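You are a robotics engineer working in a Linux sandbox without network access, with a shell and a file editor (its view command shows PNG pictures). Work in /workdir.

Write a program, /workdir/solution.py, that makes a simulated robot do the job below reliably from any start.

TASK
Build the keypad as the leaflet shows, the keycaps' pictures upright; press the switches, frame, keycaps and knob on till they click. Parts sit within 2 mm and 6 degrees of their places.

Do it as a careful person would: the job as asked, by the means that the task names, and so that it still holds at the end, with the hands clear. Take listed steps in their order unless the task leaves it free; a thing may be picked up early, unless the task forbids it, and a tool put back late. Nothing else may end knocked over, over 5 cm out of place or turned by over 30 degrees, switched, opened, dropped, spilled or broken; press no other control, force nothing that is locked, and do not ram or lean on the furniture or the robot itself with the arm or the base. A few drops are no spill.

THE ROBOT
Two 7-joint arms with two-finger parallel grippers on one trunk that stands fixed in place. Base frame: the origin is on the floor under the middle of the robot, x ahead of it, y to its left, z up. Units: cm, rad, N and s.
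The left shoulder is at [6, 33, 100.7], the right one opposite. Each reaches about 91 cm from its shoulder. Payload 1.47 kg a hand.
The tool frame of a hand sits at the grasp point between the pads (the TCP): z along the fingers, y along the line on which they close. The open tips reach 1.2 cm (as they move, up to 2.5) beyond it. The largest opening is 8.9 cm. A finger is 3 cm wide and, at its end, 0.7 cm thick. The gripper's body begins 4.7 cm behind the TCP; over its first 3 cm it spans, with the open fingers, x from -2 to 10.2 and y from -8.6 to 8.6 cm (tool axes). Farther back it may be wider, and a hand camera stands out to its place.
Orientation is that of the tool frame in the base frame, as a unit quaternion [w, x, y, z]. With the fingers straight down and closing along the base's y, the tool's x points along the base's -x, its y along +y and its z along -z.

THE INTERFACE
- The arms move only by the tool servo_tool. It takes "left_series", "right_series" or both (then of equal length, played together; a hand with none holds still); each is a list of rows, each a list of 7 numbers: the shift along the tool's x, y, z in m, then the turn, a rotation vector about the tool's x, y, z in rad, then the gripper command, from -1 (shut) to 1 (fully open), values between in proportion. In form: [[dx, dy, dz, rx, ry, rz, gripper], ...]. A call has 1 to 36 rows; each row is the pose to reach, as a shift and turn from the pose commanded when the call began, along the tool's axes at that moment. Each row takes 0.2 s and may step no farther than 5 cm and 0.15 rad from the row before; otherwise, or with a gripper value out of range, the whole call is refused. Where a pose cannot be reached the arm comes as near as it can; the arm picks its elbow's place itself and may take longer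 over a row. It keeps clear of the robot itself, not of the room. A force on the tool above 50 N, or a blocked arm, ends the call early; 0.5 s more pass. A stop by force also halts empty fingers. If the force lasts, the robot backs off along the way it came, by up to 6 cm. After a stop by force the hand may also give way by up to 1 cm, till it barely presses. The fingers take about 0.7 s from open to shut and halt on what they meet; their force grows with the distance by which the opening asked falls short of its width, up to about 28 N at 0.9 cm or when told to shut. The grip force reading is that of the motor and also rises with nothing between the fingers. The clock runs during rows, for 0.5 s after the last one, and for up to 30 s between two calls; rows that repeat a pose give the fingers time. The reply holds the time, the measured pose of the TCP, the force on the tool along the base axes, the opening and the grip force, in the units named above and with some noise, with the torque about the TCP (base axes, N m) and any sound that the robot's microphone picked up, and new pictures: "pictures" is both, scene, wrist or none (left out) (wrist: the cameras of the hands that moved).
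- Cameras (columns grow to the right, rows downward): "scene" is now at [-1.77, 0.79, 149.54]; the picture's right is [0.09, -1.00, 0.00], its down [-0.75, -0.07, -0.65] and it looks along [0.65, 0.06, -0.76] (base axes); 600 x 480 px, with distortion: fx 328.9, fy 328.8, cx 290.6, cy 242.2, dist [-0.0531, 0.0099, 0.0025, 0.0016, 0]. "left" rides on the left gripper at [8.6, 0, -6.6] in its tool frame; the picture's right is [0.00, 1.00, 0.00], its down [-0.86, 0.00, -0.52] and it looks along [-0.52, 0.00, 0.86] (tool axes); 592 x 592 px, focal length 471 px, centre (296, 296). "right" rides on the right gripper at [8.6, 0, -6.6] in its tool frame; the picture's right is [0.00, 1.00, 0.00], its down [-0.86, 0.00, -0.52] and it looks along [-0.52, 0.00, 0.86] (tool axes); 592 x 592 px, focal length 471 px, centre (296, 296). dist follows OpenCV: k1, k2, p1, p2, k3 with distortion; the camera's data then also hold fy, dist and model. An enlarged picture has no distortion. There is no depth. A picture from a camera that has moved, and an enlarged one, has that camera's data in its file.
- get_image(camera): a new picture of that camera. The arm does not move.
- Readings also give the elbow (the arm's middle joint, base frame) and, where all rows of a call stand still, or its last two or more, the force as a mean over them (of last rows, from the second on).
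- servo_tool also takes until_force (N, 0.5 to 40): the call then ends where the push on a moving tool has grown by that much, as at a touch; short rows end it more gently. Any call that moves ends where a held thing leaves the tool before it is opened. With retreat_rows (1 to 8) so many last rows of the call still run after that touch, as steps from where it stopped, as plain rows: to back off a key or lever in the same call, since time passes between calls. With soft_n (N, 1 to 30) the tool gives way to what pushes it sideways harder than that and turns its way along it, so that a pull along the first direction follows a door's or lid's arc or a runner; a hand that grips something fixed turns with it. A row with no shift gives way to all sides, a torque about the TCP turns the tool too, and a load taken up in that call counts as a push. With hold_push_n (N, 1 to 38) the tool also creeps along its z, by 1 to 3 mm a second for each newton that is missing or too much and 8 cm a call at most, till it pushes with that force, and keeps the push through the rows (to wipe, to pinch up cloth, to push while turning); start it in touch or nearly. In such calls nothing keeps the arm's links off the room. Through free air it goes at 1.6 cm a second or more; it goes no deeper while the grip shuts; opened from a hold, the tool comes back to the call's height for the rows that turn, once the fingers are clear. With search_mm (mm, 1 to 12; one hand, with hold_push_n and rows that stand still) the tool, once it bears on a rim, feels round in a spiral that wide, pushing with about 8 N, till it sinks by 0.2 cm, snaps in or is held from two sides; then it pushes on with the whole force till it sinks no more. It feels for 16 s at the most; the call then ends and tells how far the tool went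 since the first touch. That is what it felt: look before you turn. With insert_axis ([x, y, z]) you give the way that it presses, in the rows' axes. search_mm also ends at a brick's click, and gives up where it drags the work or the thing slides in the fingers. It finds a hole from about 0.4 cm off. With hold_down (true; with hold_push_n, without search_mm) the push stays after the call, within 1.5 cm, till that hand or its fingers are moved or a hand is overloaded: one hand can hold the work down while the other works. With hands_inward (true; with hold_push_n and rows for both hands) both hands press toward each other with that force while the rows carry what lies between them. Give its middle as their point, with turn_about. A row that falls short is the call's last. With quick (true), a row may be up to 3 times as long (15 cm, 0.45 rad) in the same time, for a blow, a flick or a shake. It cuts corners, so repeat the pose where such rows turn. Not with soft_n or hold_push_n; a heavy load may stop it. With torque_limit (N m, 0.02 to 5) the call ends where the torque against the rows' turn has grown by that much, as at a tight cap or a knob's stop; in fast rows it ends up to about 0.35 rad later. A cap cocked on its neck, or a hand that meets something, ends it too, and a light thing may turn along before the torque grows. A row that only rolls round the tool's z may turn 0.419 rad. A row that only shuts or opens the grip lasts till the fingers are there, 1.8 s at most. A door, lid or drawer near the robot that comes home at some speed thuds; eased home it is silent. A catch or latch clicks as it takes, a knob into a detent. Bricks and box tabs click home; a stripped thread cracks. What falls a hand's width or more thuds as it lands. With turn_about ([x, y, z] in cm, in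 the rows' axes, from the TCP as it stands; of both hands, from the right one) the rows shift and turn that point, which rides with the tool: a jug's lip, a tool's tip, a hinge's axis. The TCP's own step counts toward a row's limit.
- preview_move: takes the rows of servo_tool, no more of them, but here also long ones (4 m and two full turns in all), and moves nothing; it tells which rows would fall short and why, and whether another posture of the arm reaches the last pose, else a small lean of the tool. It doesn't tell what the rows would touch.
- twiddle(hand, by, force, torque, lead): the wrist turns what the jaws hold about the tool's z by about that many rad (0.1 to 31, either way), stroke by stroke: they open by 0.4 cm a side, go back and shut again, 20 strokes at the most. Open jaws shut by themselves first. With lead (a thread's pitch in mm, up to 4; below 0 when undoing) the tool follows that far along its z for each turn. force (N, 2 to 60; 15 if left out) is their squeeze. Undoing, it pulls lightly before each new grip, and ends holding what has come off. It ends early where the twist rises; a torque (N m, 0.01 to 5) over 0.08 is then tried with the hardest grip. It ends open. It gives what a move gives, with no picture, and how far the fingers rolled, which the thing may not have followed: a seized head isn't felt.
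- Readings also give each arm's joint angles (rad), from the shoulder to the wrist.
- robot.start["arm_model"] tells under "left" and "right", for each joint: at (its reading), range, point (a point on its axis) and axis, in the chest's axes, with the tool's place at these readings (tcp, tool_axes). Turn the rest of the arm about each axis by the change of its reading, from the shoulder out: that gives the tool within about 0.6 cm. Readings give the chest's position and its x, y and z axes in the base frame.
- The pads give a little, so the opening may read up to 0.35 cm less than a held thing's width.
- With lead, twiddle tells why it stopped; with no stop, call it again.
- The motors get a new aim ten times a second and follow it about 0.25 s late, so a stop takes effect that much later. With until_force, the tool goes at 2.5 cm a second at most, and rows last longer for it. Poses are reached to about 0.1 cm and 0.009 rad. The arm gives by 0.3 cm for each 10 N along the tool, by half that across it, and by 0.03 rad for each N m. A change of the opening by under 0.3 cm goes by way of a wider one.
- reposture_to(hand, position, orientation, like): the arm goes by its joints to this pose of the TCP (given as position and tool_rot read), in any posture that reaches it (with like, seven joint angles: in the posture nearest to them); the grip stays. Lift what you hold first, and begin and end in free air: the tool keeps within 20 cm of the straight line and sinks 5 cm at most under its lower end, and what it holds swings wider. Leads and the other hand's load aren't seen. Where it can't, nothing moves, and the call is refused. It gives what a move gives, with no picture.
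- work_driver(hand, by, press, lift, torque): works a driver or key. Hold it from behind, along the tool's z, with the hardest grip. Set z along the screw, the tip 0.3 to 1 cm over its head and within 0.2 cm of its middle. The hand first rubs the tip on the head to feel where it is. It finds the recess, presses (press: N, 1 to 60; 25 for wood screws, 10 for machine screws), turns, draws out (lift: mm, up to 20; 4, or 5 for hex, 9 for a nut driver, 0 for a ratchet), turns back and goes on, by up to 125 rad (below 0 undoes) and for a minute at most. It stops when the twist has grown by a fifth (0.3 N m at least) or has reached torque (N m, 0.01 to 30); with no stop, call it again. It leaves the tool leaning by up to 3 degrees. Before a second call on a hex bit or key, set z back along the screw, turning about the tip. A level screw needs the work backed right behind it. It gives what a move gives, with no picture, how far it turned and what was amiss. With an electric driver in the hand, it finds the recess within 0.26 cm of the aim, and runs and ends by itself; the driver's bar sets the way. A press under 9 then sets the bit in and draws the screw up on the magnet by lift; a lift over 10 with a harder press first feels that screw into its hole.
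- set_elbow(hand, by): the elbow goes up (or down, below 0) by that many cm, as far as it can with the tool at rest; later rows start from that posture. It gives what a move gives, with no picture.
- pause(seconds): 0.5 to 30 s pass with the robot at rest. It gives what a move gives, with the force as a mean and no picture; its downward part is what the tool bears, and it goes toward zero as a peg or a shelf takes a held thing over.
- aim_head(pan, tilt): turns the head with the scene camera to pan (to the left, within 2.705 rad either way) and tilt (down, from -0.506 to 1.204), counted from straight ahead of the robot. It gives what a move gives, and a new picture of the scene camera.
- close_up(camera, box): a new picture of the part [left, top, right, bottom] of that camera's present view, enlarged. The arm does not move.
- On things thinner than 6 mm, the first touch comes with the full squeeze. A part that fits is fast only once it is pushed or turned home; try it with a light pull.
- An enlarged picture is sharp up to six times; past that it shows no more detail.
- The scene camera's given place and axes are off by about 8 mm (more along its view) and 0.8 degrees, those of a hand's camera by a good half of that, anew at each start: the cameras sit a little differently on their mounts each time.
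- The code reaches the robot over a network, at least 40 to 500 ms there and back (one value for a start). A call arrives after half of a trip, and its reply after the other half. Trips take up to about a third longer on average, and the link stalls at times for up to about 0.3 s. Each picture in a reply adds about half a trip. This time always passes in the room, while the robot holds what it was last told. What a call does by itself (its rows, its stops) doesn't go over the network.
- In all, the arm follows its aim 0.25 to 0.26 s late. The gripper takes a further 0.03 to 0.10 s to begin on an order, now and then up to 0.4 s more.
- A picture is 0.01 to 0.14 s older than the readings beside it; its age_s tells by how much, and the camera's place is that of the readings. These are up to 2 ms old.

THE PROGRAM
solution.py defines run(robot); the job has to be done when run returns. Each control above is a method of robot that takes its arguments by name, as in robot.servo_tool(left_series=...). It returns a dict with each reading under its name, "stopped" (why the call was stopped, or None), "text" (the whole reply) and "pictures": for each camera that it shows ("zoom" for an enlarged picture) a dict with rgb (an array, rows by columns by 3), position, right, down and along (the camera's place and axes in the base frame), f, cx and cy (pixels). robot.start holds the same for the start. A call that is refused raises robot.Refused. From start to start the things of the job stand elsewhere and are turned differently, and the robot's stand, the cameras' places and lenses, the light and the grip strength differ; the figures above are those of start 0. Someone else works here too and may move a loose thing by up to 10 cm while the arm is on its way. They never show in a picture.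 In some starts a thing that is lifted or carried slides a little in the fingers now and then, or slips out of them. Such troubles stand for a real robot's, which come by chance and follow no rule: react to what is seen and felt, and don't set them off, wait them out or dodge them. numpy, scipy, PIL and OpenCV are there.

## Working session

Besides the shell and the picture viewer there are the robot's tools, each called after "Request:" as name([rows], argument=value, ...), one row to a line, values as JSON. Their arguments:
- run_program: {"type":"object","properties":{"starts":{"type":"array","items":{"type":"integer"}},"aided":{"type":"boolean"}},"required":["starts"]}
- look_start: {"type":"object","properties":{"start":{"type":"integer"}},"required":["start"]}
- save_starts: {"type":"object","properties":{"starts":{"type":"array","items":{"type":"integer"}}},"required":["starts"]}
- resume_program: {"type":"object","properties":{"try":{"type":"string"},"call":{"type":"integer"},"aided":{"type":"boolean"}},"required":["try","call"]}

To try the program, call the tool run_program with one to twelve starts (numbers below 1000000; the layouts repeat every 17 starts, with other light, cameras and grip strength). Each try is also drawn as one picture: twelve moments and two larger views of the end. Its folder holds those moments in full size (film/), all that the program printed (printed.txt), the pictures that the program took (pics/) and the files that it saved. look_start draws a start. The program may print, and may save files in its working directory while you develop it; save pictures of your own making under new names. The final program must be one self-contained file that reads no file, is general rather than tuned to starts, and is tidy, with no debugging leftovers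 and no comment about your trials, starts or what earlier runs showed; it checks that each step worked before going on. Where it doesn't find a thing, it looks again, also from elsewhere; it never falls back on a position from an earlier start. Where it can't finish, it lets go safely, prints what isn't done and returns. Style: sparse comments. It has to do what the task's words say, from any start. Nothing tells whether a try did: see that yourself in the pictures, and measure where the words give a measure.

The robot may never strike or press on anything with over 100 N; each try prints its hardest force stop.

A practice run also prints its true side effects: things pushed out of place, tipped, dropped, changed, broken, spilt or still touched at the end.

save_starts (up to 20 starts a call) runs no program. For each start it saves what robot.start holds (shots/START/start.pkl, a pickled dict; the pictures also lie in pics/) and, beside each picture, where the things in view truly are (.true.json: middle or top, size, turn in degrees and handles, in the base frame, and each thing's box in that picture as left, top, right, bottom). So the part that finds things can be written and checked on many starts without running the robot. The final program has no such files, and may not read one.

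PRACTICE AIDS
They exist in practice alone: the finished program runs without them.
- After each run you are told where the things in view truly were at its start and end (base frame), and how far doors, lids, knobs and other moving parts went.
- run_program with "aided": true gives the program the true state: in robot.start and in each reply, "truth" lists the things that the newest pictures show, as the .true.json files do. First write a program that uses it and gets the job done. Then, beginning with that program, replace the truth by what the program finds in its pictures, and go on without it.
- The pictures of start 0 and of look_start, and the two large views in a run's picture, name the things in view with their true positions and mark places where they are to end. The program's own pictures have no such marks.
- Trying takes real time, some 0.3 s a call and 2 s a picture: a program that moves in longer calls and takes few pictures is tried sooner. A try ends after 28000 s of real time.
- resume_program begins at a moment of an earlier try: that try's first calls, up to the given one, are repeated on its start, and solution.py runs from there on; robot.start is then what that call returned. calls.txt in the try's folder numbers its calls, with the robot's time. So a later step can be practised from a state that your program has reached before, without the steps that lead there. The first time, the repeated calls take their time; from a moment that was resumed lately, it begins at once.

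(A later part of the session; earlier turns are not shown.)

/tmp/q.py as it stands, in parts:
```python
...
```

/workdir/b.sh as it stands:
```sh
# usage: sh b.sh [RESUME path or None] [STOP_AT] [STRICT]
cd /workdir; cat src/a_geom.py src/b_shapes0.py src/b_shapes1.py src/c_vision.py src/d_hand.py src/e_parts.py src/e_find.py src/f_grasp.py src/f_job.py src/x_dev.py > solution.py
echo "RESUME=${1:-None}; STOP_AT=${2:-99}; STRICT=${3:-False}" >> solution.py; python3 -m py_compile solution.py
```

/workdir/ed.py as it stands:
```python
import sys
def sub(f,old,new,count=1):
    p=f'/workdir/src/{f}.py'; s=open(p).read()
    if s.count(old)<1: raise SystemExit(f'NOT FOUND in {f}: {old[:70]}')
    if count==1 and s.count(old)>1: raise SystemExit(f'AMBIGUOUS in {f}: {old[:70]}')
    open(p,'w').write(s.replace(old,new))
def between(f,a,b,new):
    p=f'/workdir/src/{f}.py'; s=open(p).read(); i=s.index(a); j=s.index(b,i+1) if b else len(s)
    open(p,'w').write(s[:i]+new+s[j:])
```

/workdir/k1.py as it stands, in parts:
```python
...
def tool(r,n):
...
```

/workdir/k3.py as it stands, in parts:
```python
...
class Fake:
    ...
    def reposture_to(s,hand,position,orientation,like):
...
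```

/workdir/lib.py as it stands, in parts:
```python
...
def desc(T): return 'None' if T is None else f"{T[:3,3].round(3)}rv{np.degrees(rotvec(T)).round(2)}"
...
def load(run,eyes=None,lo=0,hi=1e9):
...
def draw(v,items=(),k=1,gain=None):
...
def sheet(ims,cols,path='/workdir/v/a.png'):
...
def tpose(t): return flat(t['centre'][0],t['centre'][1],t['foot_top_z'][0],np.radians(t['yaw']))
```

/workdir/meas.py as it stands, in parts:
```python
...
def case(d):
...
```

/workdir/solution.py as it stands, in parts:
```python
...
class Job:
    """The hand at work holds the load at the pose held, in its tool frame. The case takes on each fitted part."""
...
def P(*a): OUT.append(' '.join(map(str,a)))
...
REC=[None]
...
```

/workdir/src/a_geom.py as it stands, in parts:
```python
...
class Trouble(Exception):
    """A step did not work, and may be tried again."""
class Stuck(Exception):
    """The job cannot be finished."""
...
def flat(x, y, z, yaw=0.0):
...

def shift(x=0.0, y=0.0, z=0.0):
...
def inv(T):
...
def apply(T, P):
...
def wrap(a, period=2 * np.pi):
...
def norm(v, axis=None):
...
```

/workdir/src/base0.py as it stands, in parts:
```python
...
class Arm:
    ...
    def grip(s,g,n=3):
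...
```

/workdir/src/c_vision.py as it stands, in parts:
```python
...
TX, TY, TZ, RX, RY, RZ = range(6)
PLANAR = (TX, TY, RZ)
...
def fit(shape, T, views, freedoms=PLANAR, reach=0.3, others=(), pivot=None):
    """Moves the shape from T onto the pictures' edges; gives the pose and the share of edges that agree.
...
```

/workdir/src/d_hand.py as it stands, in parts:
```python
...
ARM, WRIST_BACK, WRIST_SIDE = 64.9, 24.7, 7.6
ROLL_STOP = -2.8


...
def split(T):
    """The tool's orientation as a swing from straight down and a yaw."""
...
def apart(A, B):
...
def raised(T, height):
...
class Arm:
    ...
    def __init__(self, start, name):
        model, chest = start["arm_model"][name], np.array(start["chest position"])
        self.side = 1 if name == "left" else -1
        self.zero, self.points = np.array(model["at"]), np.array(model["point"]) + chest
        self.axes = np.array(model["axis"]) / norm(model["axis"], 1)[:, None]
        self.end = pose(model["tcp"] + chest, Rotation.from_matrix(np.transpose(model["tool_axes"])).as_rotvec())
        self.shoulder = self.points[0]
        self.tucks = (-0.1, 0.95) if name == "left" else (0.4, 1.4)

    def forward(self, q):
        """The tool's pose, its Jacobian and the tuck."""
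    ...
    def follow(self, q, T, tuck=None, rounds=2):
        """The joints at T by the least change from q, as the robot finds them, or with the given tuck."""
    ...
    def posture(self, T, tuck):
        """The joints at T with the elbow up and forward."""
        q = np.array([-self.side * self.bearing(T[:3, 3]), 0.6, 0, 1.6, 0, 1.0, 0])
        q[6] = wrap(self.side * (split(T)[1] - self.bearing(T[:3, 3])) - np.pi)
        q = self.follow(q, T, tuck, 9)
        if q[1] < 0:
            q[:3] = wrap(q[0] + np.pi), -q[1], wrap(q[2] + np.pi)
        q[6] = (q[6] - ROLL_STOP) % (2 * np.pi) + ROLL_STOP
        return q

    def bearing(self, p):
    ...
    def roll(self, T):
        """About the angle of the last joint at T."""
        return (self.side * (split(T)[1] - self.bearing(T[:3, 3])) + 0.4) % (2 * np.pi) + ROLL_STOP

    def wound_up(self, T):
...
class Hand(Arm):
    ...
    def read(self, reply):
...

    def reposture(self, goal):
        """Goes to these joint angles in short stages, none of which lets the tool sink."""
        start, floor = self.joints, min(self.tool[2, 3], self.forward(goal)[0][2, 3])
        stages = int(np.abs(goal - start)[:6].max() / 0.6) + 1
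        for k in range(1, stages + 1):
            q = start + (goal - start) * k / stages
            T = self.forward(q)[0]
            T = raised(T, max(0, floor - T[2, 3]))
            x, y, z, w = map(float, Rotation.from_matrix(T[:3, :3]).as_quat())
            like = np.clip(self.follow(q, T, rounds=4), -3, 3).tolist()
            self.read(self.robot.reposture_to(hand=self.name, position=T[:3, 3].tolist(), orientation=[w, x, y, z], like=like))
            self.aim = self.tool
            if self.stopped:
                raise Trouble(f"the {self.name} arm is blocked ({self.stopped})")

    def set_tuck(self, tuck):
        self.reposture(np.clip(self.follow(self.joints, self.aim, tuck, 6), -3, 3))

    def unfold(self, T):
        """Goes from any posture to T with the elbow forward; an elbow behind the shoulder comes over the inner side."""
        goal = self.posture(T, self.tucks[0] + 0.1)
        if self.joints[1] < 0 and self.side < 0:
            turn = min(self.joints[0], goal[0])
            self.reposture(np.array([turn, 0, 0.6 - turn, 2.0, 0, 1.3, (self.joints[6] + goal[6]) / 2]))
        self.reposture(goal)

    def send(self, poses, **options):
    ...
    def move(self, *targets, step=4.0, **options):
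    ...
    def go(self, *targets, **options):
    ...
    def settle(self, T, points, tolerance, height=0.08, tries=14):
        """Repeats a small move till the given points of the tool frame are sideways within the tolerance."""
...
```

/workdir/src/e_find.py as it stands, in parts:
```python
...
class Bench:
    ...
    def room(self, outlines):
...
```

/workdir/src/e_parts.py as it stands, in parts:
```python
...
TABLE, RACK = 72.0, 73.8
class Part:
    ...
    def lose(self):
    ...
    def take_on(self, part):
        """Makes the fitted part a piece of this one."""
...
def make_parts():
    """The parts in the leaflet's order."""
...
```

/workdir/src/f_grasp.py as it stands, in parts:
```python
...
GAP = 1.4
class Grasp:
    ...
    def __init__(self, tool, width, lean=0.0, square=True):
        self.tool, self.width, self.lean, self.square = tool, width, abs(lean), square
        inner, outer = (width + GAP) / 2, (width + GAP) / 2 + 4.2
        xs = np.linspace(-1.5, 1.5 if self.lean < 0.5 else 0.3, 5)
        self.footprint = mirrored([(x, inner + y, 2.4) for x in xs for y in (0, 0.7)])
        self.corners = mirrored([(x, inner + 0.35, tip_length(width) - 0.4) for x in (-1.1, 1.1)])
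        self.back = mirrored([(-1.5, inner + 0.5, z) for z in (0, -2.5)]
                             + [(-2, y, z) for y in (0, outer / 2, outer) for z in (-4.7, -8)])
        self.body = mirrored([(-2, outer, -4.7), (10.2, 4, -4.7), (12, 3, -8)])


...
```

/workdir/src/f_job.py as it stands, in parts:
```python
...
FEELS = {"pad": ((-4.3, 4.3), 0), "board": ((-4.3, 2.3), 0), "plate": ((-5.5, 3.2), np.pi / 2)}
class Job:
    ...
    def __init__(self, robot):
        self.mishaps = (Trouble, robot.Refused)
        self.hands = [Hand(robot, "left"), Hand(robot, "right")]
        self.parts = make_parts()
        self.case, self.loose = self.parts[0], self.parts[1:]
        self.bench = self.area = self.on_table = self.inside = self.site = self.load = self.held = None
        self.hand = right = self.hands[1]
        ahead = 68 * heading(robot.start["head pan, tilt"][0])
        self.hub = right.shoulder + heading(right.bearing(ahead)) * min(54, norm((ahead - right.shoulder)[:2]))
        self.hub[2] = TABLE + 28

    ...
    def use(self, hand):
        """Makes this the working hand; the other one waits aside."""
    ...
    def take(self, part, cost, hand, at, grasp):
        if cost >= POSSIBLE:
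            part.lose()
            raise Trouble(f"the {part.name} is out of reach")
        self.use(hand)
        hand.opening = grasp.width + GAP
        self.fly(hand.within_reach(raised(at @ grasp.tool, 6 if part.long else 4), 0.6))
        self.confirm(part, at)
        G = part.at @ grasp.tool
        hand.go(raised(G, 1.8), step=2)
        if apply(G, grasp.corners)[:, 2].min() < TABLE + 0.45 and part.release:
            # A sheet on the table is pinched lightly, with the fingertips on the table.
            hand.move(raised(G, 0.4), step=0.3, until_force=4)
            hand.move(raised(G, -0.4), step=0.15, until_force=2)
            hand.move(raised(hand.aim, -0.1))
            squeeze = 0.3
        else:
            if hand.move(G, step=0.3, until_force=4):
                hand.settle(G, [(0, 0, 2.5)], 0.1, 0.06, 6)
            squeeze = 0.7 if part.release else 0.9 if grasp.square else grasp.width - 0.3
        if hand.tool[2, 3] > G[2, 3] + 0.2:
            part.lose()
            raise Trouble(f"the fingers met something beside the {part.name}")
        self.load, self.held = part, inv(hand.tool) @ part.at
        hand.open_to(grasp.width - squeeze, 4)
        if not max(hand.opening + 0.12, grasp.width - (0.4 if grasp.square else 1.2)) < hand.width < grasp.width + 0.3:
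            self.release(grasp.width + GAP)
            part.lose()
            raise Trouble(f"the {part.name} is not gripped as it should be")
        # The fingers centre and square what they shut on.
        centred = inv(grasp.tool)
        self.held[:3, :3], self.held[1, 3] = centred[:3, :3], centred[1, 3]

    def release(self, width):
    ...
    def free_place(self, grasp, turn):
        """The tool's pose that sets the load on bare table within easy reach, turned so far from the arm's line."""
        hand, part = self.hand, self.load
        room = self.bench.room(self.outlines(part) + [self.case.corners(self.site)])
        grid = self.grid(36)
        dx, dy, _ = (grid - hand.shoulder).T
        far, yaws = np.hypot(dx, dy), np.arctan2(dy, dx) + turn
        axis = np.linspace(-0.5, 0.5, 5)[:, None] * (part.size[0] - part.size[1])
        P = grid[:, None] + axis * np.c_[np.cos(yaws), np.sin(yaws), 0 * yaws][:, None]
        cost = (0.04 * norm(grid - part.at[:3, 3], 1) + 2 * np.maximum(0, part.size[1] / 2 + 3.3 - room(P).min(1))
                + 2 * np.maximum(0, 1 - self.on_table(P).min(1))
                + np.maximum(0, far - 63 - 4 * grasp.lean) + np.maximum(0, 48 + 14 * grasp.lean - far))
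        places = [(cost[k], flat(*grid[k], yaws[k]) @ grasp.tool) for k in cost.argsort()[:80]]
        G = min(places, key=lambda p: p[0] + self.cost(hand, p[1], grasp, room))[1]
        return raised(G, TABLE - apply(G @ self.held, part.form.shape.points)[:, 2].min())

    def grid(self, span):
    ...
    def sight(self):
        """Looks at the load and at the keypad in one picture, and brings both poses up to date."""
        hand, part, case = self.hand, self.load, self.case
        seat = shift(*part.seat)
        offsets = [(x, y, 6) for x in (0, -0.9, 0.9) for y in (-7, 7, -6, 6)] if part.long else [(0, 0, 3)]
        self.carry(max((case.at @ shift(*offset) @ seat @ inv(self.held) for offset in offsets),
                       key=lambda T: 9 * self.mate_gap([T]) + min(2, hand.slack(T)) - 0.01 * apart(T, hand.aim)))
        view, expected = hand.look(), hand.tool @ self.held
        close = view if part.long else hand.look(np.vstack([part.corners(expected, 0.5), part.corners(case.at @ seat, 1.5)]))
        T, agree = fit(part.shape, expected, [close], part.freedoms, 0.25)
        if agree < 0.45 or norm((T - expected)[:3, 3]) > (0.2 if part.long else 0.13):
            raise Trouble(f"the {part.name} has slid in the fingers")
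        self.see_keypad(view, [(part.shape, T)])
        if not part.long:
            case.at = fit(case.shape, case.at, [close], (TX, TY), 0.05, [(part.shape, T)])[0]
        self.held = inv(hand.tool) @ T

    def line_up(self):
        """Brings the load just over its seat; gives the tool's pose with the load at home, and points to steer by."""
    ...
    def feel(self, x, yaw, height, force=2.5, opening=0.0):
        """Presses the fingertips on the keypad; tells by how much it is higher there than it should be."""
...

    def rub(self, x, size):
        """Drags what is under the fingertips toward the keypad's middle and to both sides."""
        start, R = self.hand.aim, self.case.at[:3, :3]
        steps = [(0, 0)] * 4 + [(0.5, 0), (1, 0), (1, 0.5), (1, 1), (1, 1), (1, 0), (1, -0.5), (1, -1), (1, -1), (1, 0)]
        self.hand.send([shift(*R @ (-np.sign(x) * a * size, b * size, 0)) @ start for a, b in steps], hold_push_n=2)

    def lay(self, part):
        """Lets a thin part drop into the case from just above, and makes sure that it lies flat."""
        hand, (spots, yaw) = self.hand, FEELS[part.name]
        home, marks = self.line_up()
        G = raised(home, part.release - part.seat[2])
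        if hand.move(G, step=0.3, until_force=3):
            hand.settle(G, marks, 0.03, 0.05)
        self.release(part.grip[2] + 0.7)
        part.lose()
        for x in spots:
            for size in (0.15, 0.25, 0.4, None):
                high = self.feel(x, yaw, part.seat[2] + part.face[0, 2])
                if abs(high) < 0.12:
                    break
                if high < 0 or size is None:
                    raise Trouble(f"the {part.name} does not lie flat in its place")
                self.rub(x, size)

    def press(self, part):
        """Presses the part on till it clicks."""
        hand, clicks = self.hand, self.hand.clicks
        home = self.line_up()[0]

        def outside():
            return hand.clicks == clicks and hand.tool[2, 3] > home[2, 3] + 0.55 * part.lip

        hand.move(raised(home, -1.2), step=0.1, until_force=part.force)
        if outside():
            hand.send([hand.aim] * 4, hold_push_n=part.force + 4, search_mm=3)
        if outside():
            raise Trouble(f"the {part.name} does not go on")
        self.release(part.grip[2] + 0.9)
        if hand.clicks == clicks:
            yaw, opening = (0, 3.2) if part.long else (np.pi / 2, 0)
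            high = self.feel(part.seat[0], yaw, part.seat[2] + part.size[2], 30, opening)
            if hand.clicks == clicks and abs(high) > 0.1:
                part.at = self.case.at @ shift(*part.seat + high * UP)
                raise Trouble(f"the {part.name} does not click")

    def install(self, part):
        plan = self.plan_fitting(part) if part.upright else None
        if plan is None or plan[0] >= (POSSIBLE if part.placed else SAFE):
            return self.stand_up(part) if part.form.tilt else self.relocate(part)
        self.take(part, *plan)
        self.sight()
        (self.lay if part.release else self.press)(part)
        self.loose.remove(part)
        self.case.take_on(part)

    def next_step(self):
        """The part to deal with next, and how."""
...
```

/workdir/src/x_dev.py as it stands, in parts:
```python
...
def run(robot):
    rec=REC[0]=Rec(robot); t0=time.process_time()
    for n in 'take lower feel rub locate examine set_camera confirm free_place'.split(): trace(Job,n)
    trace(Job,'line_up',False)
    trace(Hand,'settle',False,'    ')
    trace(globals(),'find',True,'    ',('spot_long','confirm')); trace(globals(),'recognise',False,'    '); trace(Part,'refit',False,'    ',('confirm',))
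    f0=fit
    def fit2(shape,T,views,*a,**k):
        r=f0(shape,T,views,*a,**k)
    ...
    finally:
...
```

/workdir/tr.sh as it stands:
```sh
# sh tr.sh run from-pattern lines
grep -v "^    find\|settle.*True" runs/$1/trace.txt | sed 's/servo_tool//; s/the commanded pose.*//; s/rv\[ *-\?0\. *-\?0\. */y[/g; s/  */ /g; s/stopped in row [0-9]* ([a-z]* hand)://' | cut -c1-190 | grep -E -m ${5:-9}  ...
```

```bash
cd /workdir; sed -n 268,292p src/f_job.py; python3 - <<'E'
import pickle
s=pickle.load(open('shots/0/start.pkl','rb'))
print(s['arm_model']['right']['range'])
E
```

```text
        clear = room(apply(T, grasp.footprint)).min()
        beyond = -self.inside(apply(T, grasp.body)).min()
        bumps = (self.case.shape.distance(apply(inv(self.case.at) @ T, grasp.back)).min() < 0.4
                 or apply(T, grasp.corners)[:, 2].min() < TABLE + 0.33)
        return (POSSIBLE * (slack < 0.6) + SAFE * ((clear < 0.3) + 2 * bumps + 2 * (beyond > 7.5))
                + 0.5 * max(0, 5 - slack) + 4 * max(0, 1.2 - clear) + 0.5 * max(0, beyond - 4)
                + 2 * hand.wound_up(T) + 0.4 * (hand is not self.hand))

    def plan_fitting(self, part):
        """The least cost, and with it the hand, the pose of the part (of those that look alike) and the grasp."""
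        room, plans = self.room_round(part), []
        turns = [0] if part.long else np.arange(0, 2 * np.pi - 0.01, part.period or np.pi / 6)
        for hand, turn, grasp in itertools.product(self.workers(), turns, fitting_grasps(part)):
            at = part.at @ flat(0, 0, 0, turn)
            take, give = at @ grasp.tool, self.case.at @ shift(*part.seat) @ grasp.tool
            cost = self.cost(hand, take, grasp, room) + 0.2 * abs(hand.roll(take) - hand.roll(give))
            plans.append((cost + 2 * hand.wound_up(give) + POSSIBLE * (hand.slack(give) < 1), hand, at, grasp))
        return min(plans, key=lambda p: p[0])

    def plan_moving(self, part, grasps):
        room = self.room_round(part)
        return min(((self.cost(hand, part.at @ grasp.tool, grasp, room) + 2 * grasp.lean
                     + (0 if grasp.square else 2 + 6 * abs(grasp.width - part.grip[2])), hand, part.at, grasp)
                    for hand, grasp in itertools.product(self.workers(), grasps)), key=lambda p: p[0])

[[-3.05433, 3.05433], [-2.02458, 2.05949], [-3.05433, 3.05433], [-0.05236, 3.15905], [-3.05433, 3.05433], [-1.65806, 3.10669], [-3.05433, 3.05433]]
```

```bash
cd /workdir; python3 - <<'E'
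from ed import *
sub('d_hand','''        self.shoulder = self.points[0]
''','''        self.shoulder, self.limits = self.points[0], (np.array(model["range"]) + (0.08, -0.08)).T
''')
sub('d_hand','''        q[6] = (q[6] - ROLL_STOP) % (2 * np.pi) + ROLL_STOP
        return q
''','''        q[6] = wrap(q[6])
        return q
''')
sub('d_hand','''        return (self.side * (split(T)[1] - self.bearing(T[:3, 3])) + 0.4) % (2 * np.pi) + ROLL_STOP''','''        return (self.side * (split(T)[1] - self.bearing(T[:3, 3])) + 0.4) % (2 * np.pi) - 2.8''')
sub('d_hand','ROLL_STOP = -2.8\n','')
between('d_hand','    def reposture(self, goal):','    def unfold(','''    def reposture(self, goal):
        """Goes to these joint angles in short stages, none of which lets the tool sink."""
        start, goal = self.joints, np.clip(goal, *self.limits)
        floor = min(self.tool[2, 3], self.forward(goal)[0][2, 3])
        stages = int(np.abs(goal - start)[:6].max() / 0.6) + 1
        for k in range(1, stages + 1):
            q = start + (goal - start) * k / stages
            T = self.forward(q)[0]
            q = np.clip(self.follow(q, raised(T, max(0, floor - T[2, 3])), rounds=4), *self.limits)
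            T = self.forward(q)[0]
            x, y, z, w = map(float, Rotation.from_matrix(T[:3, :3]).as_quat())
            self.read(self.robot.reposture_to(hand=self.name, position=T[:3, 3].tolist(), orientation=[w, x, y, z],
                                              like=q.tolist()))
            self.aim = self.tool
            if self.stopped:
                raise Trouble(f"the {self.name} arm is blocked ({self.stopped})")

    def set_tuck(self, tuck):
        """Swings the elbow toward this tuck, as far as the joints allow with the tool at rest."""
        now = self.forward(self.joints)[2]
        for share in (1, 0.75, 0.5, 0.25):
            q = self.follow(self.joints, self.aim, now + share * (tuck - now), 6)
            if np.abs(q - np.clip(q, *self.limits)).max() < 0.03:
                return self.reposture(q)

''')
sub('f_grasp','[(-2, outer, -4.7), (10.2, 4, -4.7), (12, 3, -8)]','[(-2, outer, -4.7), (10.2, 4, -4.7), (12, 3, -8), (-4, 4, -25), (4, 4, -25)]')
sub('f_job','''        self.hand = right = self.hands[1]
''','''        self.tried = []
        self.hand = right = self.hands[1]
''')
sub('f_job','''                + 2 * hand.wound_up(T) + 0.4 * (hand is not self.hand))''','''                + 2 * hand.wound_up(T) + 0.4 * (hand is not self.hand) + 2 * sum(apart(T, P) < 1 for P in self.tried))''')
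sub('f_job','''        self.use(hand)
        hand.opening = grasp.width + GAP
''','''        self.tried.append(at @ grasp.tool)
        self.use(hand)
        hand.opening = grasp.width + GAP
''')
between('f_job','        cost = (0.04 * norm(grid - part.at','        return raised(G, TABLE - apply(G @ self.held','''        ahead, spans = flat(*hand.shoulder[:2], TABLE, turn) @ grasp.tool, np.arange(20, 100.0)
        slack, outward = np.interp(far, spans, [hand.slack(shift(d) @ ahead) for d in spans]), max(0, ahead[0, 2])
        cost = (0.04 * norm(grid - part.at[:3, 3], 1) + 2 * np.maximum(0, part.size[1] / 2 + 3.3 - room(P).min(1))
                + 2 * np.maximum(0, 1 - self.on_table(P).min(1)) + 3 * np.maximum(0, 3 - slack)
                + np.maximum(0, far - 63 - 5 * outward) + np.maximum(0, 46 + 19 * outward - far))
        places = [(cost[k], flat(*grid[k], yaws[k]) @ grasp.tool) for k in cost.argsort()[:80]]
        G = min(places, key=lambda p: p[0] + self.cost(hand, p[1], grasp, room))[1]
        self.tried.append(G)
''')
between('f_job','    def rub(self, x, size):','    def press(self, part):','''    def rub(self, x, size):
        """Drags what is under the fingertips toward the keypad's other end and to both sides."""
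        start, R, side = self.hand.aim, self.case.at[:3, :3], min(size, 0.3)
        steps = [(0, 0)] * 4 + [(0.5, 0), (1, 0), (1, 0.5), (1, 1), (1, 1), (1, 0), (1, -0.5), (1, -1), (1, -1), (1, 0)]
        self.hand.send([shift(*R @ (-np.sign(x) * a * size, b * side, 0)) @ start for a, b in steps], hold_push_n=3)

    def bed(self, part):
        """Makes sure that a part that is laid in lies flat, and eases an end that has caught into its place."""
        (spots, yaw), top = FEELS[part.name], part.seat[2] + part.face[0, 2]
        for size in (0.2, 0.3, 0.4, 0.6, 0.3, 0.6, 0.8, None):
            highs = [self.feel(x, yaw, top) for x in spots]
            if max(np.abs(highs)) < 0.12:
                return
            if min(highs) < -0.12:
                raise Trouble(f"the {part.name} is not in its place")
            if size is None:
                raise Stuck(f"the {part.name} does not lie flat")
            if highs[0] > highs[1]:
                spots = spots[::-1]
                self.feel(spots[1], yaw, top)
            self.rub(spots[1], size)

    def lay(self, part):
        """Lets a thin part drop into the case from as low as the fingers allow."""
        hand = self.hand
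        home, marks = self.line_up()
        for x, y in ((0, 0), (0, 0), (-0.06, 0), (0.06, 0), (0, 0.06), (0, -0.06)):
            G = shift(*self.case.at[:3, :3] @ (x, y, part.release - part.seat[2])) @ home
            if hand.move(G, step=0.3, until_force=3):
                hand.settle(G, marks, 0.03, 0.05)
            if not hand.stopped:
                break
            hand.go(raised(G, 0.45))
        self.release(part.grip[2] + 0.7)
        part.lose()
        self.bed(part)

''')
sub('f_job','''        self.loose.remove(part)
        self.case.take_on(part)
''','''        self.loose.remove(part)
        self.case.take_on(part)
        self.tried = []
''')
sub('x_dev',"'take lower feel rub","'take lower feel rub bed")
E
grep -n "ROLL_STOP" src/*.py; sh b.sh; ls runs/025_start107/cp*; sh tr.sh 025_start114 "install plate" 14 0 3; sh tr.sh 025_start106 "TROUBLE" 8 3 4
```

```text
runs/025_start107/cp105.pkl
runs/025_start107/cp119.pkl
runs/025_start107/cp144.pkl
runs/025_start107/cp186.pkl
runs/025_start107/cp228.pkl
runs/025_start107/cp63.pkl
runs/025_start107/cp85.pkl
runs/025_start107/cp92.pkl
== cp 213 t 432.2 install plate
 refit 218 -> ([72.38 24.37 73.8 ]y[-89.8],0.851)
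 confirm 218 plate [72.29 24.39 73.8 ]y[-89.9] -> None
 take 223 plate 0.073 L [72.29 24.39 73.8 ]y[-89.9] G(w3.61,l0.00) -> None
 # 226  the held thing left the tool; 
== cp 230 t 465.6 g plate
 locate 240 plate -> None
== cp 240 t 483.4 install plate
 refit 244 -> ([64.44 2.93 72. ]y[-94.],0.903)
 confirm 244 plate [64.58 3.02 72. ]y[-93.9] -> None
 take 249 plate 0.018 L [64.58 3.02 72. ]y[-93.9] G(w3.61,l0.00) -> None
 fit sight [ 0.05 -0.02 0. ]y[-0.2] 0.47
 fit see_keypad [0.03 0. 0. ]y[-0.1] 0.92
 line_up 260 -> ([56.52 2.47 75.74]rv[ 124.4 -130.1 -0. ],.)
 feel 271 -5.500 1.571 1.710 -> -0.010
 feel 276 3.200 1.571 1.710 -> 0.000
 truth case(0.0,0.0,z0.0-1.7,y-0,t0) pad(-0.1,-0.0,z0.5-0.7,y-0,t0) board(0.0,0.0,z0.7-3.0,y-0,t0) plate(0.0,0.0,z1.4-1.7,y-0,t0)
== cp 276 t 565.8 install switch
 refit 285 -> ([ 66.25 -14.26 72. ]y[-145.3],0.950)
 confirm 285 switch [ 66.32 -14.15 72. ]y[-145.2] -> None
 take 289 switch 0.510 R [ 66.32 -14.15 72. ]y[-145.2] G(w1.56,l0.00) -> None
 fit sight [-0. -0.01 -0. ]y[-0.] 0.95
```

```bash
cd /workdir; export OMP_NUM_THREADS=1; python3 /tmp/q.py 025_start114 249 258 plate | cut -c1-230; cat > /tmp/a.py <<'E'
import sys; sys.path.insert(0,'/workdir')
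from lib import *
V=load('025_start114',lo=250,hi=258); v=list(V.values())[0]
parts=make_parts(); p=parts[3]
t=[t for t in v.truth if 'plate' in t['name']][0]; T=tpose(t); print(t)
T2,a=fit(p.shape,T,[v],p.freedoms,0.25); print(desc(inv(T)@T2),a)
T2,a=fit(p.shape,T,[v],(TX,TY,TZ,RX,RY,RZ),0.25); print(desc(inv(T)@T2),a)
sheet([draw(v,[(p.shape,T)],1.5)],1)
E
python3 /tmp/a.py
```

```text
249 servo_ l n4 uf p[64.45, 2.97, 74.44] F[-1.1, 0.1, 4.8] w3.61  [([64.4, 2.9, 72.1], [72.0, 72.3], -94.0, 0)]
250 servo_ l n6 uf p[64.47, 2.88, 76.79] F[-0.3, -0.4, -1.6] w3.61  [([64.5, 2.8, 74.5], [74.3, 74.6], -94.0, 0)]
251 servo_ l n4 uf p[63.43, 3.08, 76.88] F[0.1, 0.0, -0.3] w3.61  [([63.4, 3.0, 74.6], [74.4, 74.7], -93.0, 0)]
252 servo_ l n8 uf p[63.62, 3.03, 81.77] F[-0.1, 0.4, -0.4] w3.61  [([63.6, 3.0, 79.5], [79.3, 79.6], -93.0, 0)]
253 get_im l n0 uf [([63.6, 3.0, 79.5], [79.3, 79.6], -93.0, 0)]
254 servo_ l n7 uf p[56.29, 2.62, 79.85] F[0.7, -0.1, -1.0] w3.61  [([56.3, 2.6, 77.5], [77.4, 77.7], -93.0, 0)]
255 servo_ l n4 uf p[56.38, 2.48, 77.54] F[0.5, 0.3, -1.6] w3.61  [([56.4, 2.4, 75.2], [75.1, 75.4], -93.0, 0)]
256 servo_ l n3 uf p[56.49, 2.37, 77.42] F[-0.4, -0.7, -1.7] w3.61  [([56.5, 2.4, 75.1], [75.0, 75.3], -93.0, 0)]
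257 servo_ l n3 uf p[56.58, 2.4, 77.41] F[0.7, -0.9, 0.1] w3.61  [([56.6, 2.4, 75.1], [74.9, 75.2], -93.0, 0)]
258 servo_ l n3 uf p[56.58, 2.4, 77.41] F[0.4, 0.4, -1.1] w3.61  [([56.6, 2.4, 75.1], [74.9, 75.2], -93.0, 0)]
{'name': 'brass plate', 'centre': [63.6, 3.0, 79.5], 'size': [13.7, 3.6, 0.3], 'yaw': -93.0, 'tilt': 0, 'foot_top_z': [79.3, 79.6]}
[-0.017  0.009  0.   ]rv[0.   0.   0.45] 0.8130239300158343
[-0.021  0.011 -0.016]rv[0.03 0.22 0.46] 0.7969048171632203
```

View /workdir/v/a.png

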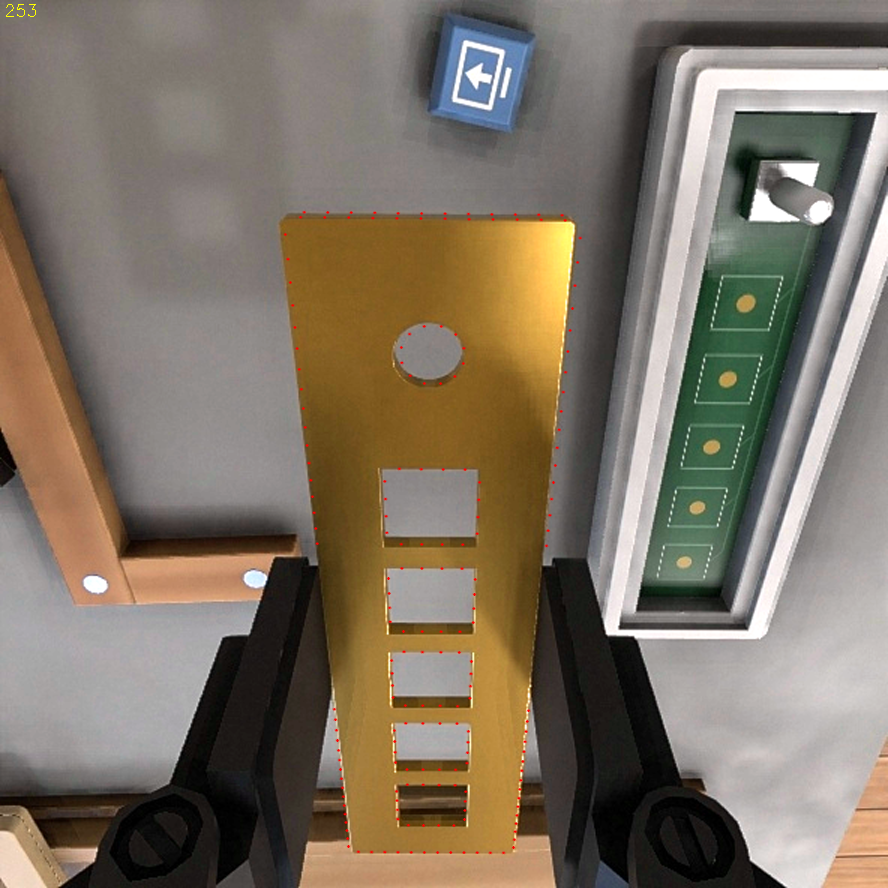

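```bash
cd /workdir; export OMP_NUM_THREADS=1; python3 /tmp/q.py 025_start114 246 249 | cut -c1-130; cat > /tmp/a.py <<'E'
import sys; sys.path.insert(0,'/workdir')
from lib import *
V=load('025_start114',lo=250,hi=258); v=list(V.values())[0]
parts=make_parts(); p=parts[3]
t=[t for t in v.truth if 'plate' in t['name']][0]; T=tpose(t)
for dz in (-0.2,-0.1,-0.05,0,0.05,0.1,0.2):
    T2,a=fit(p.shape,raised(T,dz),[v],p.freedoms,0.25); T3,b=fit(p.shape,T2,[v],PLANAR+(TZ,),0.2); print(dz,desc(inv(T)@T2),round(a,2),desc(inv(T)@T3),round(b,2))
E
python3 /tmp/a.py; grep -n "def fit" -A42 src/c_vision.py | sed -n 1,75p
```

```text
246 servo_ l n8 uf4 p[64.44, 3.07, 74.76] F[0.6, -0.4, -0.3] w5.01 
247 servo_ l n9 uf2 p[64.44, 2.95, 74.29] F[0.0, 0.2, 0.0] w5.01 STOP  as was asked; the commanded pose now lies on
248 servo_ l n3 uf p[64.46, 2.94, 74.29] F[0.2, 0.5, 1.5] w5.01 
249 servo_ l n4 uf p[64.45, 2.97, 74.44] F[-1.1, 0.1, 4.8] w3.61 
-0.2 [-0.055  0.016 -0.2  ]rv[0.   0.   0.53] 0.53 [-0.018  0.004 -0.027]rv[0.   0.   0.56] 0.67
-0.1 [-0.039  0.007 -0.1  ]rv[0.   0.   0.64] 0.63 [-0.009  0.009  0.015]rv[0.   0.   0.43] 0.81
-0.05 [-0.03   0.006 -0.05 ]rv[0.   0.   0.54] 0.67 [-0.009  0.009  0.015]rv[0.   0.   0.42] 0.81
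0 [-0.017  0.009  0.   ]rv[0.   0.   0.45] 0.81 [-0.009  0.009  0.015]rv[0.   0.   0.42] 0.81
0.05 [0.051 0.007 0.05 ]rv[0.   0.   0.39] 0.73 [-0.009  0.009  0.015]rv[0.   0.   0.42] 0.81
0.1 [0.071 0.003 0.1  ]rv[0.   0.   0.34] 0.56 [-0.005  0.008  0.016]rv[0.   0.   0.42] 0.8
0.2 [ 0.036 -0.004  0.2  ]rv[0.   0.   0.12] 0.43 [-0.009  0.009  0.015]rv[0.   0.   0.42] 0.81
148:def fit(shape, T, views, freedoms=PLANAR, reach=0.3, others=(), pivot=None):
149-    """Moves the shape from T onto the pictures' edges; gives the pose and the share of edges that agree.
150-
151-    The freedoms are those of the pivot's frame. The first three are searched, all are refined."""
152-    pivot = inv(T) @ pivot if pivot is not None else np.eye(4)
153-
154-    def moved(T, values):
155-        return T @ pivot @ nudge(values, freedoms) @ inv(pivot)
156-
157-    def linearise(span, smooth=0.0):
158-        sets = [e for e in (Edges(shape, T, v, span, others, smooth) for v in views) if e.count]
159-        steps = np.eye(len(freedoms)) * 1e-3
160-        return sets, [np.array([e.offsets(moved(T, s)) for s in steps]).T / 1e-3 for e in sets]
161-
162-    lever = np.array([1.0 if k < 3 else shape.radius for k in freedoms])
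163-    while reach > 0.06:
164-        cell = reach / 6
165-        sets, slopes = linearise(2.2 * reach, 0.5 * cell)
166-        if not sets:
167-            return T, 0.0
168-        n = min(3, len(freedoms))
169-        grid = np.array(list(itertools.product(np.linspace(-reach, reach, 13), repeat=n))) / lever[:n]
170-        total = -0.015 * sum(e.weight.sum() for e in sets) * ((grid * lever[:n] / reach) ** 2).sum(1)
171-        for e, J in zip(sets, slopes):
172-            merit = e.contrast / (0.05 + e.contrast.max(1, keepdims=True)) * np.minimum(1, 0.3 + e.contrast / 0.2)
173-            k = np.clip(np.rint((grid @ J[:, :n].T - e.d[0]) / e.step).astype(int), 0, len(e.d) - 1)
174-            total += merit[np.arange(e.count), k] @ e.weight
175-        T = moved(T, np.r_[grid[total.argmax()], np.zeros(len(freedoms) - n)])
176-        reach = reach / 3 if reach > 0.3 else 0
177-    agree = 0.0
178-    for spread in (0.06, 0.04, 0.03):
179-        sets, slopes = linearise(0.2)
180-        if sum(e.count for e in sets) < 12:
181-            return T, 0.0
182-        J, x = np.vstack(slopes), np.zeros(len(freedoms))
183-        worth = np.concatenate([e.weight for e in sets])
184-        pixel = np.concatenate([np.full(e.count, e.pixel) for e in sets])
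185-        for _ in range(4):
186-            found, sure = np.hstack([e.match(j @ x, max(spread, 1.2 * e.pixel)) for e, j in zip(sets, slopes)])
187-            w = worth * sure / (1 + ((found - J @ x) / np.maximum(spread / 2, 0.6 * pixel)) ** 2)
188-            x = np.linalg.solve(J.T @ (J * w[:, None]) + 0.02 * np.diag(lever ** 2), J.T @ (w * found))
189-        T = moved(T, x)
190-        agree = np.average((np.abs(found - J @ x) < np.maximum(0.03, pixel)) * np.minimum(1, 2 * sure), weights=worth)
--
196:def fit_widely(shape, T, view, freedoms=PLANAR, others=()):
197-    """Like fit, for a rough T: it also tries the parallel edges next to those that it meets first."""
198-    best = fit(shape, T, [view], freedoms, 0.6, others)
199-    for axis in (TY, TZ, TX):
200-        if best[1] < 0.8 and axis in freedoms:
201-            starts = [best[0] @ nudge([d], [axis]) for d in (-0.8, -0.4, 0.4, 0.8)]
202-            best = max([best] + [fit(shape, S, [view], freedoms, 0.3, others) for S in starts], key=lambda f: f[1])
203-    return best
204-
205-
206-def calibrate(eye, shape, T, views):
207-    """Corrects the camera's mount so that all views agree on one level pose of the shape, and gives that pose."""
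208-    for _ in range(8):
209-        matches = []
210-        for view in views:
211-            seen, agree = fit_widely(shape, T, view, (TX, TY, TZ, RZ))
212-            if agree > 0.5:
213-                edges = Edges(shape, seen, view, 0.2)
214-                found, sure = edges.match(np.zeros(edges.count), 0.04)
215-                matches.append((edges, found, np.sqrt(sure / (1 + (found / 0.03) ** 2))))
216-        if len(matches) < 4:
217-            break
218-
219-        def misfit(x):
220-            at, change = T @ nudge(x[:3], PLANAR), nudge(x[3:], range(6))
221-            return np.concatenate([(e.offsets(at, e.view.cam @ change) - found) * w for e, found, w in matches])
222-
223-        x = least_squares(misfit, np.zeros(9), loss="soft_l1", f_scale=0.03).x
224-        T, eye.mount = T @ nudge(x[:3], PLANAR), eye.mount @ nudge(x[3:], range(6))
225-        if norm(x[:2]) + norm(x[3:6]) < 0.3 and np.sqrt(np.mean(misfit(x) ** 2)) < 0.025:
226-            return T
```

```bash
cd /workdir; python3 - <<'E'
from ed import *
sub('f_job','''        if agree < 0.45 or norm((T - expected)[:3, 3]) > (0.2 if part.long else 0.13):''','''        if part.long and agree < 0.65:
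            T, agree = max((T, agree), fit(part.shape, T, [close], PLANAR + (TZ,), 0.2), key=lambda f: f[1])
        if agree < 0.45 or norm((T - expected)[:3, 3]) > (0.25 if part.long else 0.13):''')
sub('f_job','''            hand.move(raised(hand.aim, -0.1))
            squeeze = 0.3
        else:''','''            hand.move(raised(hand.aim, -0.1))
            squeeze, rise = 0.3, 0.12
        else:''')
sub('f_job','''            squeeze = 0.7 if part.release else 0.9 if grasp.square else grasp.width - 0.3
''','''            squeeze, rise = 0.7 if part.release else 0.9 if grasp.square else grasp.width - 0.3, 0
''')
sub('f_job','''        self.load, self.held = part, inv(hand.tool) @ part.at
''','''        self.load, self.held = part, inv(raised(hand.tool, rise)) @ part.at
''')
E
sh b.sh; sh tr.sh 025_start106 "slid|left the" 7 4 4; sh tr.sh 025_start110 "slid|left the" 7 4 4;  sh tr.sh 025_start111 "slid|left the" 7 4 4
```

```text
(no output)
```

```bash
cd /workdir; grep -H "slid\|left the" runs/025_*/printed.txt | cut -c1-160; grep -H "slid\|left the" runs/025_*/trace.txt | cut -c1-160; ls runs/025_start106; cat runs/025_start106/printed.txt | cut -c1-200
```

```text
runs/025_start104/printed.txt:the left hand did not get through (stopped in row 11 (left hand): the held thing left the tool; the commanded pose is now the meas
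runs/025_start106/printed.txt:the camera has slid in the fingers
runs/025_start108/printed.txt:the right hand did not get through (stopped in row 10 (right hand): the held thing left the tool; the commanded pose is now the me
runs/025_start108/printed.txt:the right hand did not arrive (stopped in row 6 (right hand): the held thing left the tool; the commanded pose is now the measured
runs/025_start110/printed.txt:the frame has slid in the fingers
runs/025_start111/printed.txt:the switch has slid in the fingers
runs/025_start114/printed.txt:the left hand did not arrive (stopped in row 8 (left hand): the held thing left the tool; the commanded pose is now the measured o
runs/025_start114/printed.txt:the right hand did not get through (stopped in row 12 (right hand): the held thing left the tool; the commanded pose is now the me
runs/025_start104/trace.txt:      # 277 servo_tool stopped in row 11 (left hand): the held thing left the tool; the commanded pose is now the measured one
runs/025_start108/trace.txt:      # 489 servo_tool stopped in row 10 (right hand): the held thing left the tool; the commanded pose is now the measured one
runs/025_start108/trace.txt:      # 514 servo_tool stopped in row 6 (right hand): the held thing left the tool; the commanded pose is now the measured one
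runs/025_start114/trace.txt:      # 226 servo_tool stopped in row 8 (left hand): the held thing left the tool; the commanded pose is now the measured one
runs/025_start114/trace.txt:      # 581 servo_tool stopped in row 12 (right hand): the held thing left the tool; the commanded pose is now the measured one
calls.txt
cp113.pkl
cp156.pkl
cp195.pkl
cp258.pkl
cp284.pkl
cp313.pkl
cp332.pkl
cp355.pkl
cp374.pkl
cp402.pkl
cp424.pkl
cp449.pkl
cp488.pkl
cp513.pkl
cp541.pkl
cp563.pkl
cp599.pkl
cp627.pkl
cp63.pkl
cp85.pkl
film
film.png
log.pkl
pics
printed.txt
solution.py
trace.txt
the camera has slid in the fingers
The keypad is built.
calls 661 cpu 76
```

```bash
cd /workdir; sh tr.sh 025_start106 "cp 488" 14 0 1; sh tr.sh 025_start110 "install frame" 9 0 2; grep -n "fit sight" runs/025_start111/trace.txt | awk '{ if ($NF<0.6) print }' ; sh tr.sh 025_start111 "install switch" 4 0 6 | grep -A3 -B3 "0\.[0-4][0-9]*$"
```

```text
== cp 488 t 984.3 install camera
 confirm 493 camera [ 73.97 -36.03 72. ]y[-173.3] -> None
 take 497 camera 3.537 R [ 73.97 -36.03 72. ]y[-173.3] G(w1.85,l0.00) -> None
 fit sight [-0.15 0.02 0. ]y[-0.3] 0.92
 lower 510 [ 73.5 -36.35 74.62]rv[ 8. -179.8 -0. ] -> -0.061
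== cp 513 t 1038.3 install camera
 confirm 516 camera [ 74.13 -36.29 72. ]y[-174.9] -> None
 take 521 camera 3.672 R [ 74.13 -36.29 72. ]y[-174.9] G(w1.85,l0.00) -> None
 fit sight [-0.02 0.02 -0. ]y[-0.6] 0.91
 fit see_keypad [-0.17 0.05 0. ]y[0.] 0.72
 fit sight [-0.01 0.01 0. ]y[0.] 0.94
 line_up 537 -> ([55.81 -3.29 77.08]rv[ 117.3 -136.5 -0. ],[[-0.74 -0.02 2.7 ]])
 # 538 uf8 z5.15 F[0.0, -1.1, 1.7] M[0.02, 0.01, -0.01] w1.79 / heard: snap
== cp 541 t 1088.1 install screen
 confirm 545 screen [ 64.2 -27.83 72. ]y[-124.9] -> None
== cp 434 t 745.9 install frame
 refit 438 -> ([79.07 28.03 73.8 ]y[-81.4],0.787)
 confirm 438 frame [79. 27.82 73.8 ]y[-81.3] -> None
 take 441 frame 0.400 L [79. 27.82 73.8 ]y[-81.3] G(w1.45,l0.20) -> None
 lower 446 [65.76 26.03 76.56]rv[112.2 130.4 13.1] -> 0.033
== cp 449 t 774.4 install frame
 refit 454 -> ([68.09 26.37 73.8 ]y[-81.6],0.844)
 confirm 454 frame [68.2 26.38 73.8 ]y[-81.4] -> None
 take 458 frame 0.132 L [68.2 26.38 73.8 ]y[-81.4] G(w5.39,l0.00) -> None
 fit sight [ 0.2 -0.02 -0. ]y[-0.1] 0.55
 lower 468 [68.08 26.44 76.26]rv[ 136.2 -117.7 -0. ] -> 0.120
== cp 471 t 813.1 install frame
 refit 474 -> ([68.07 26.34 73.8 ]y[-81.8],0.836)
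 confirm 474 frame [68.09 26.37 73.8 ]y[-81.6] -> None
 take 479 frame 0.133 L [68.09 26.37 73.8 ]y[-81.6] G(w5.39,l0.00) -> None
```

```bash
cd /workdir; sh b.sh None 3; cat >> solution.py <<'E'
_lu=Job.line_up
def _line_up(self):
    home,marks=_lu(self)
    k=int(abs(REC[0].start['left_position'][0])*100+len(self.loose))%6
    off=[(0.17,0),(-0.17,0),(0,0.15),(0,-0.15),(0.15,0.13),(-0.15,-0.13)][k]
    P('FORCED',self.load.name,off)
    return shift(*self.case.at[:3,:3]@(*off,0))@home,marks
Job.line_up=_line_up
E
```

```text
(no output)
```

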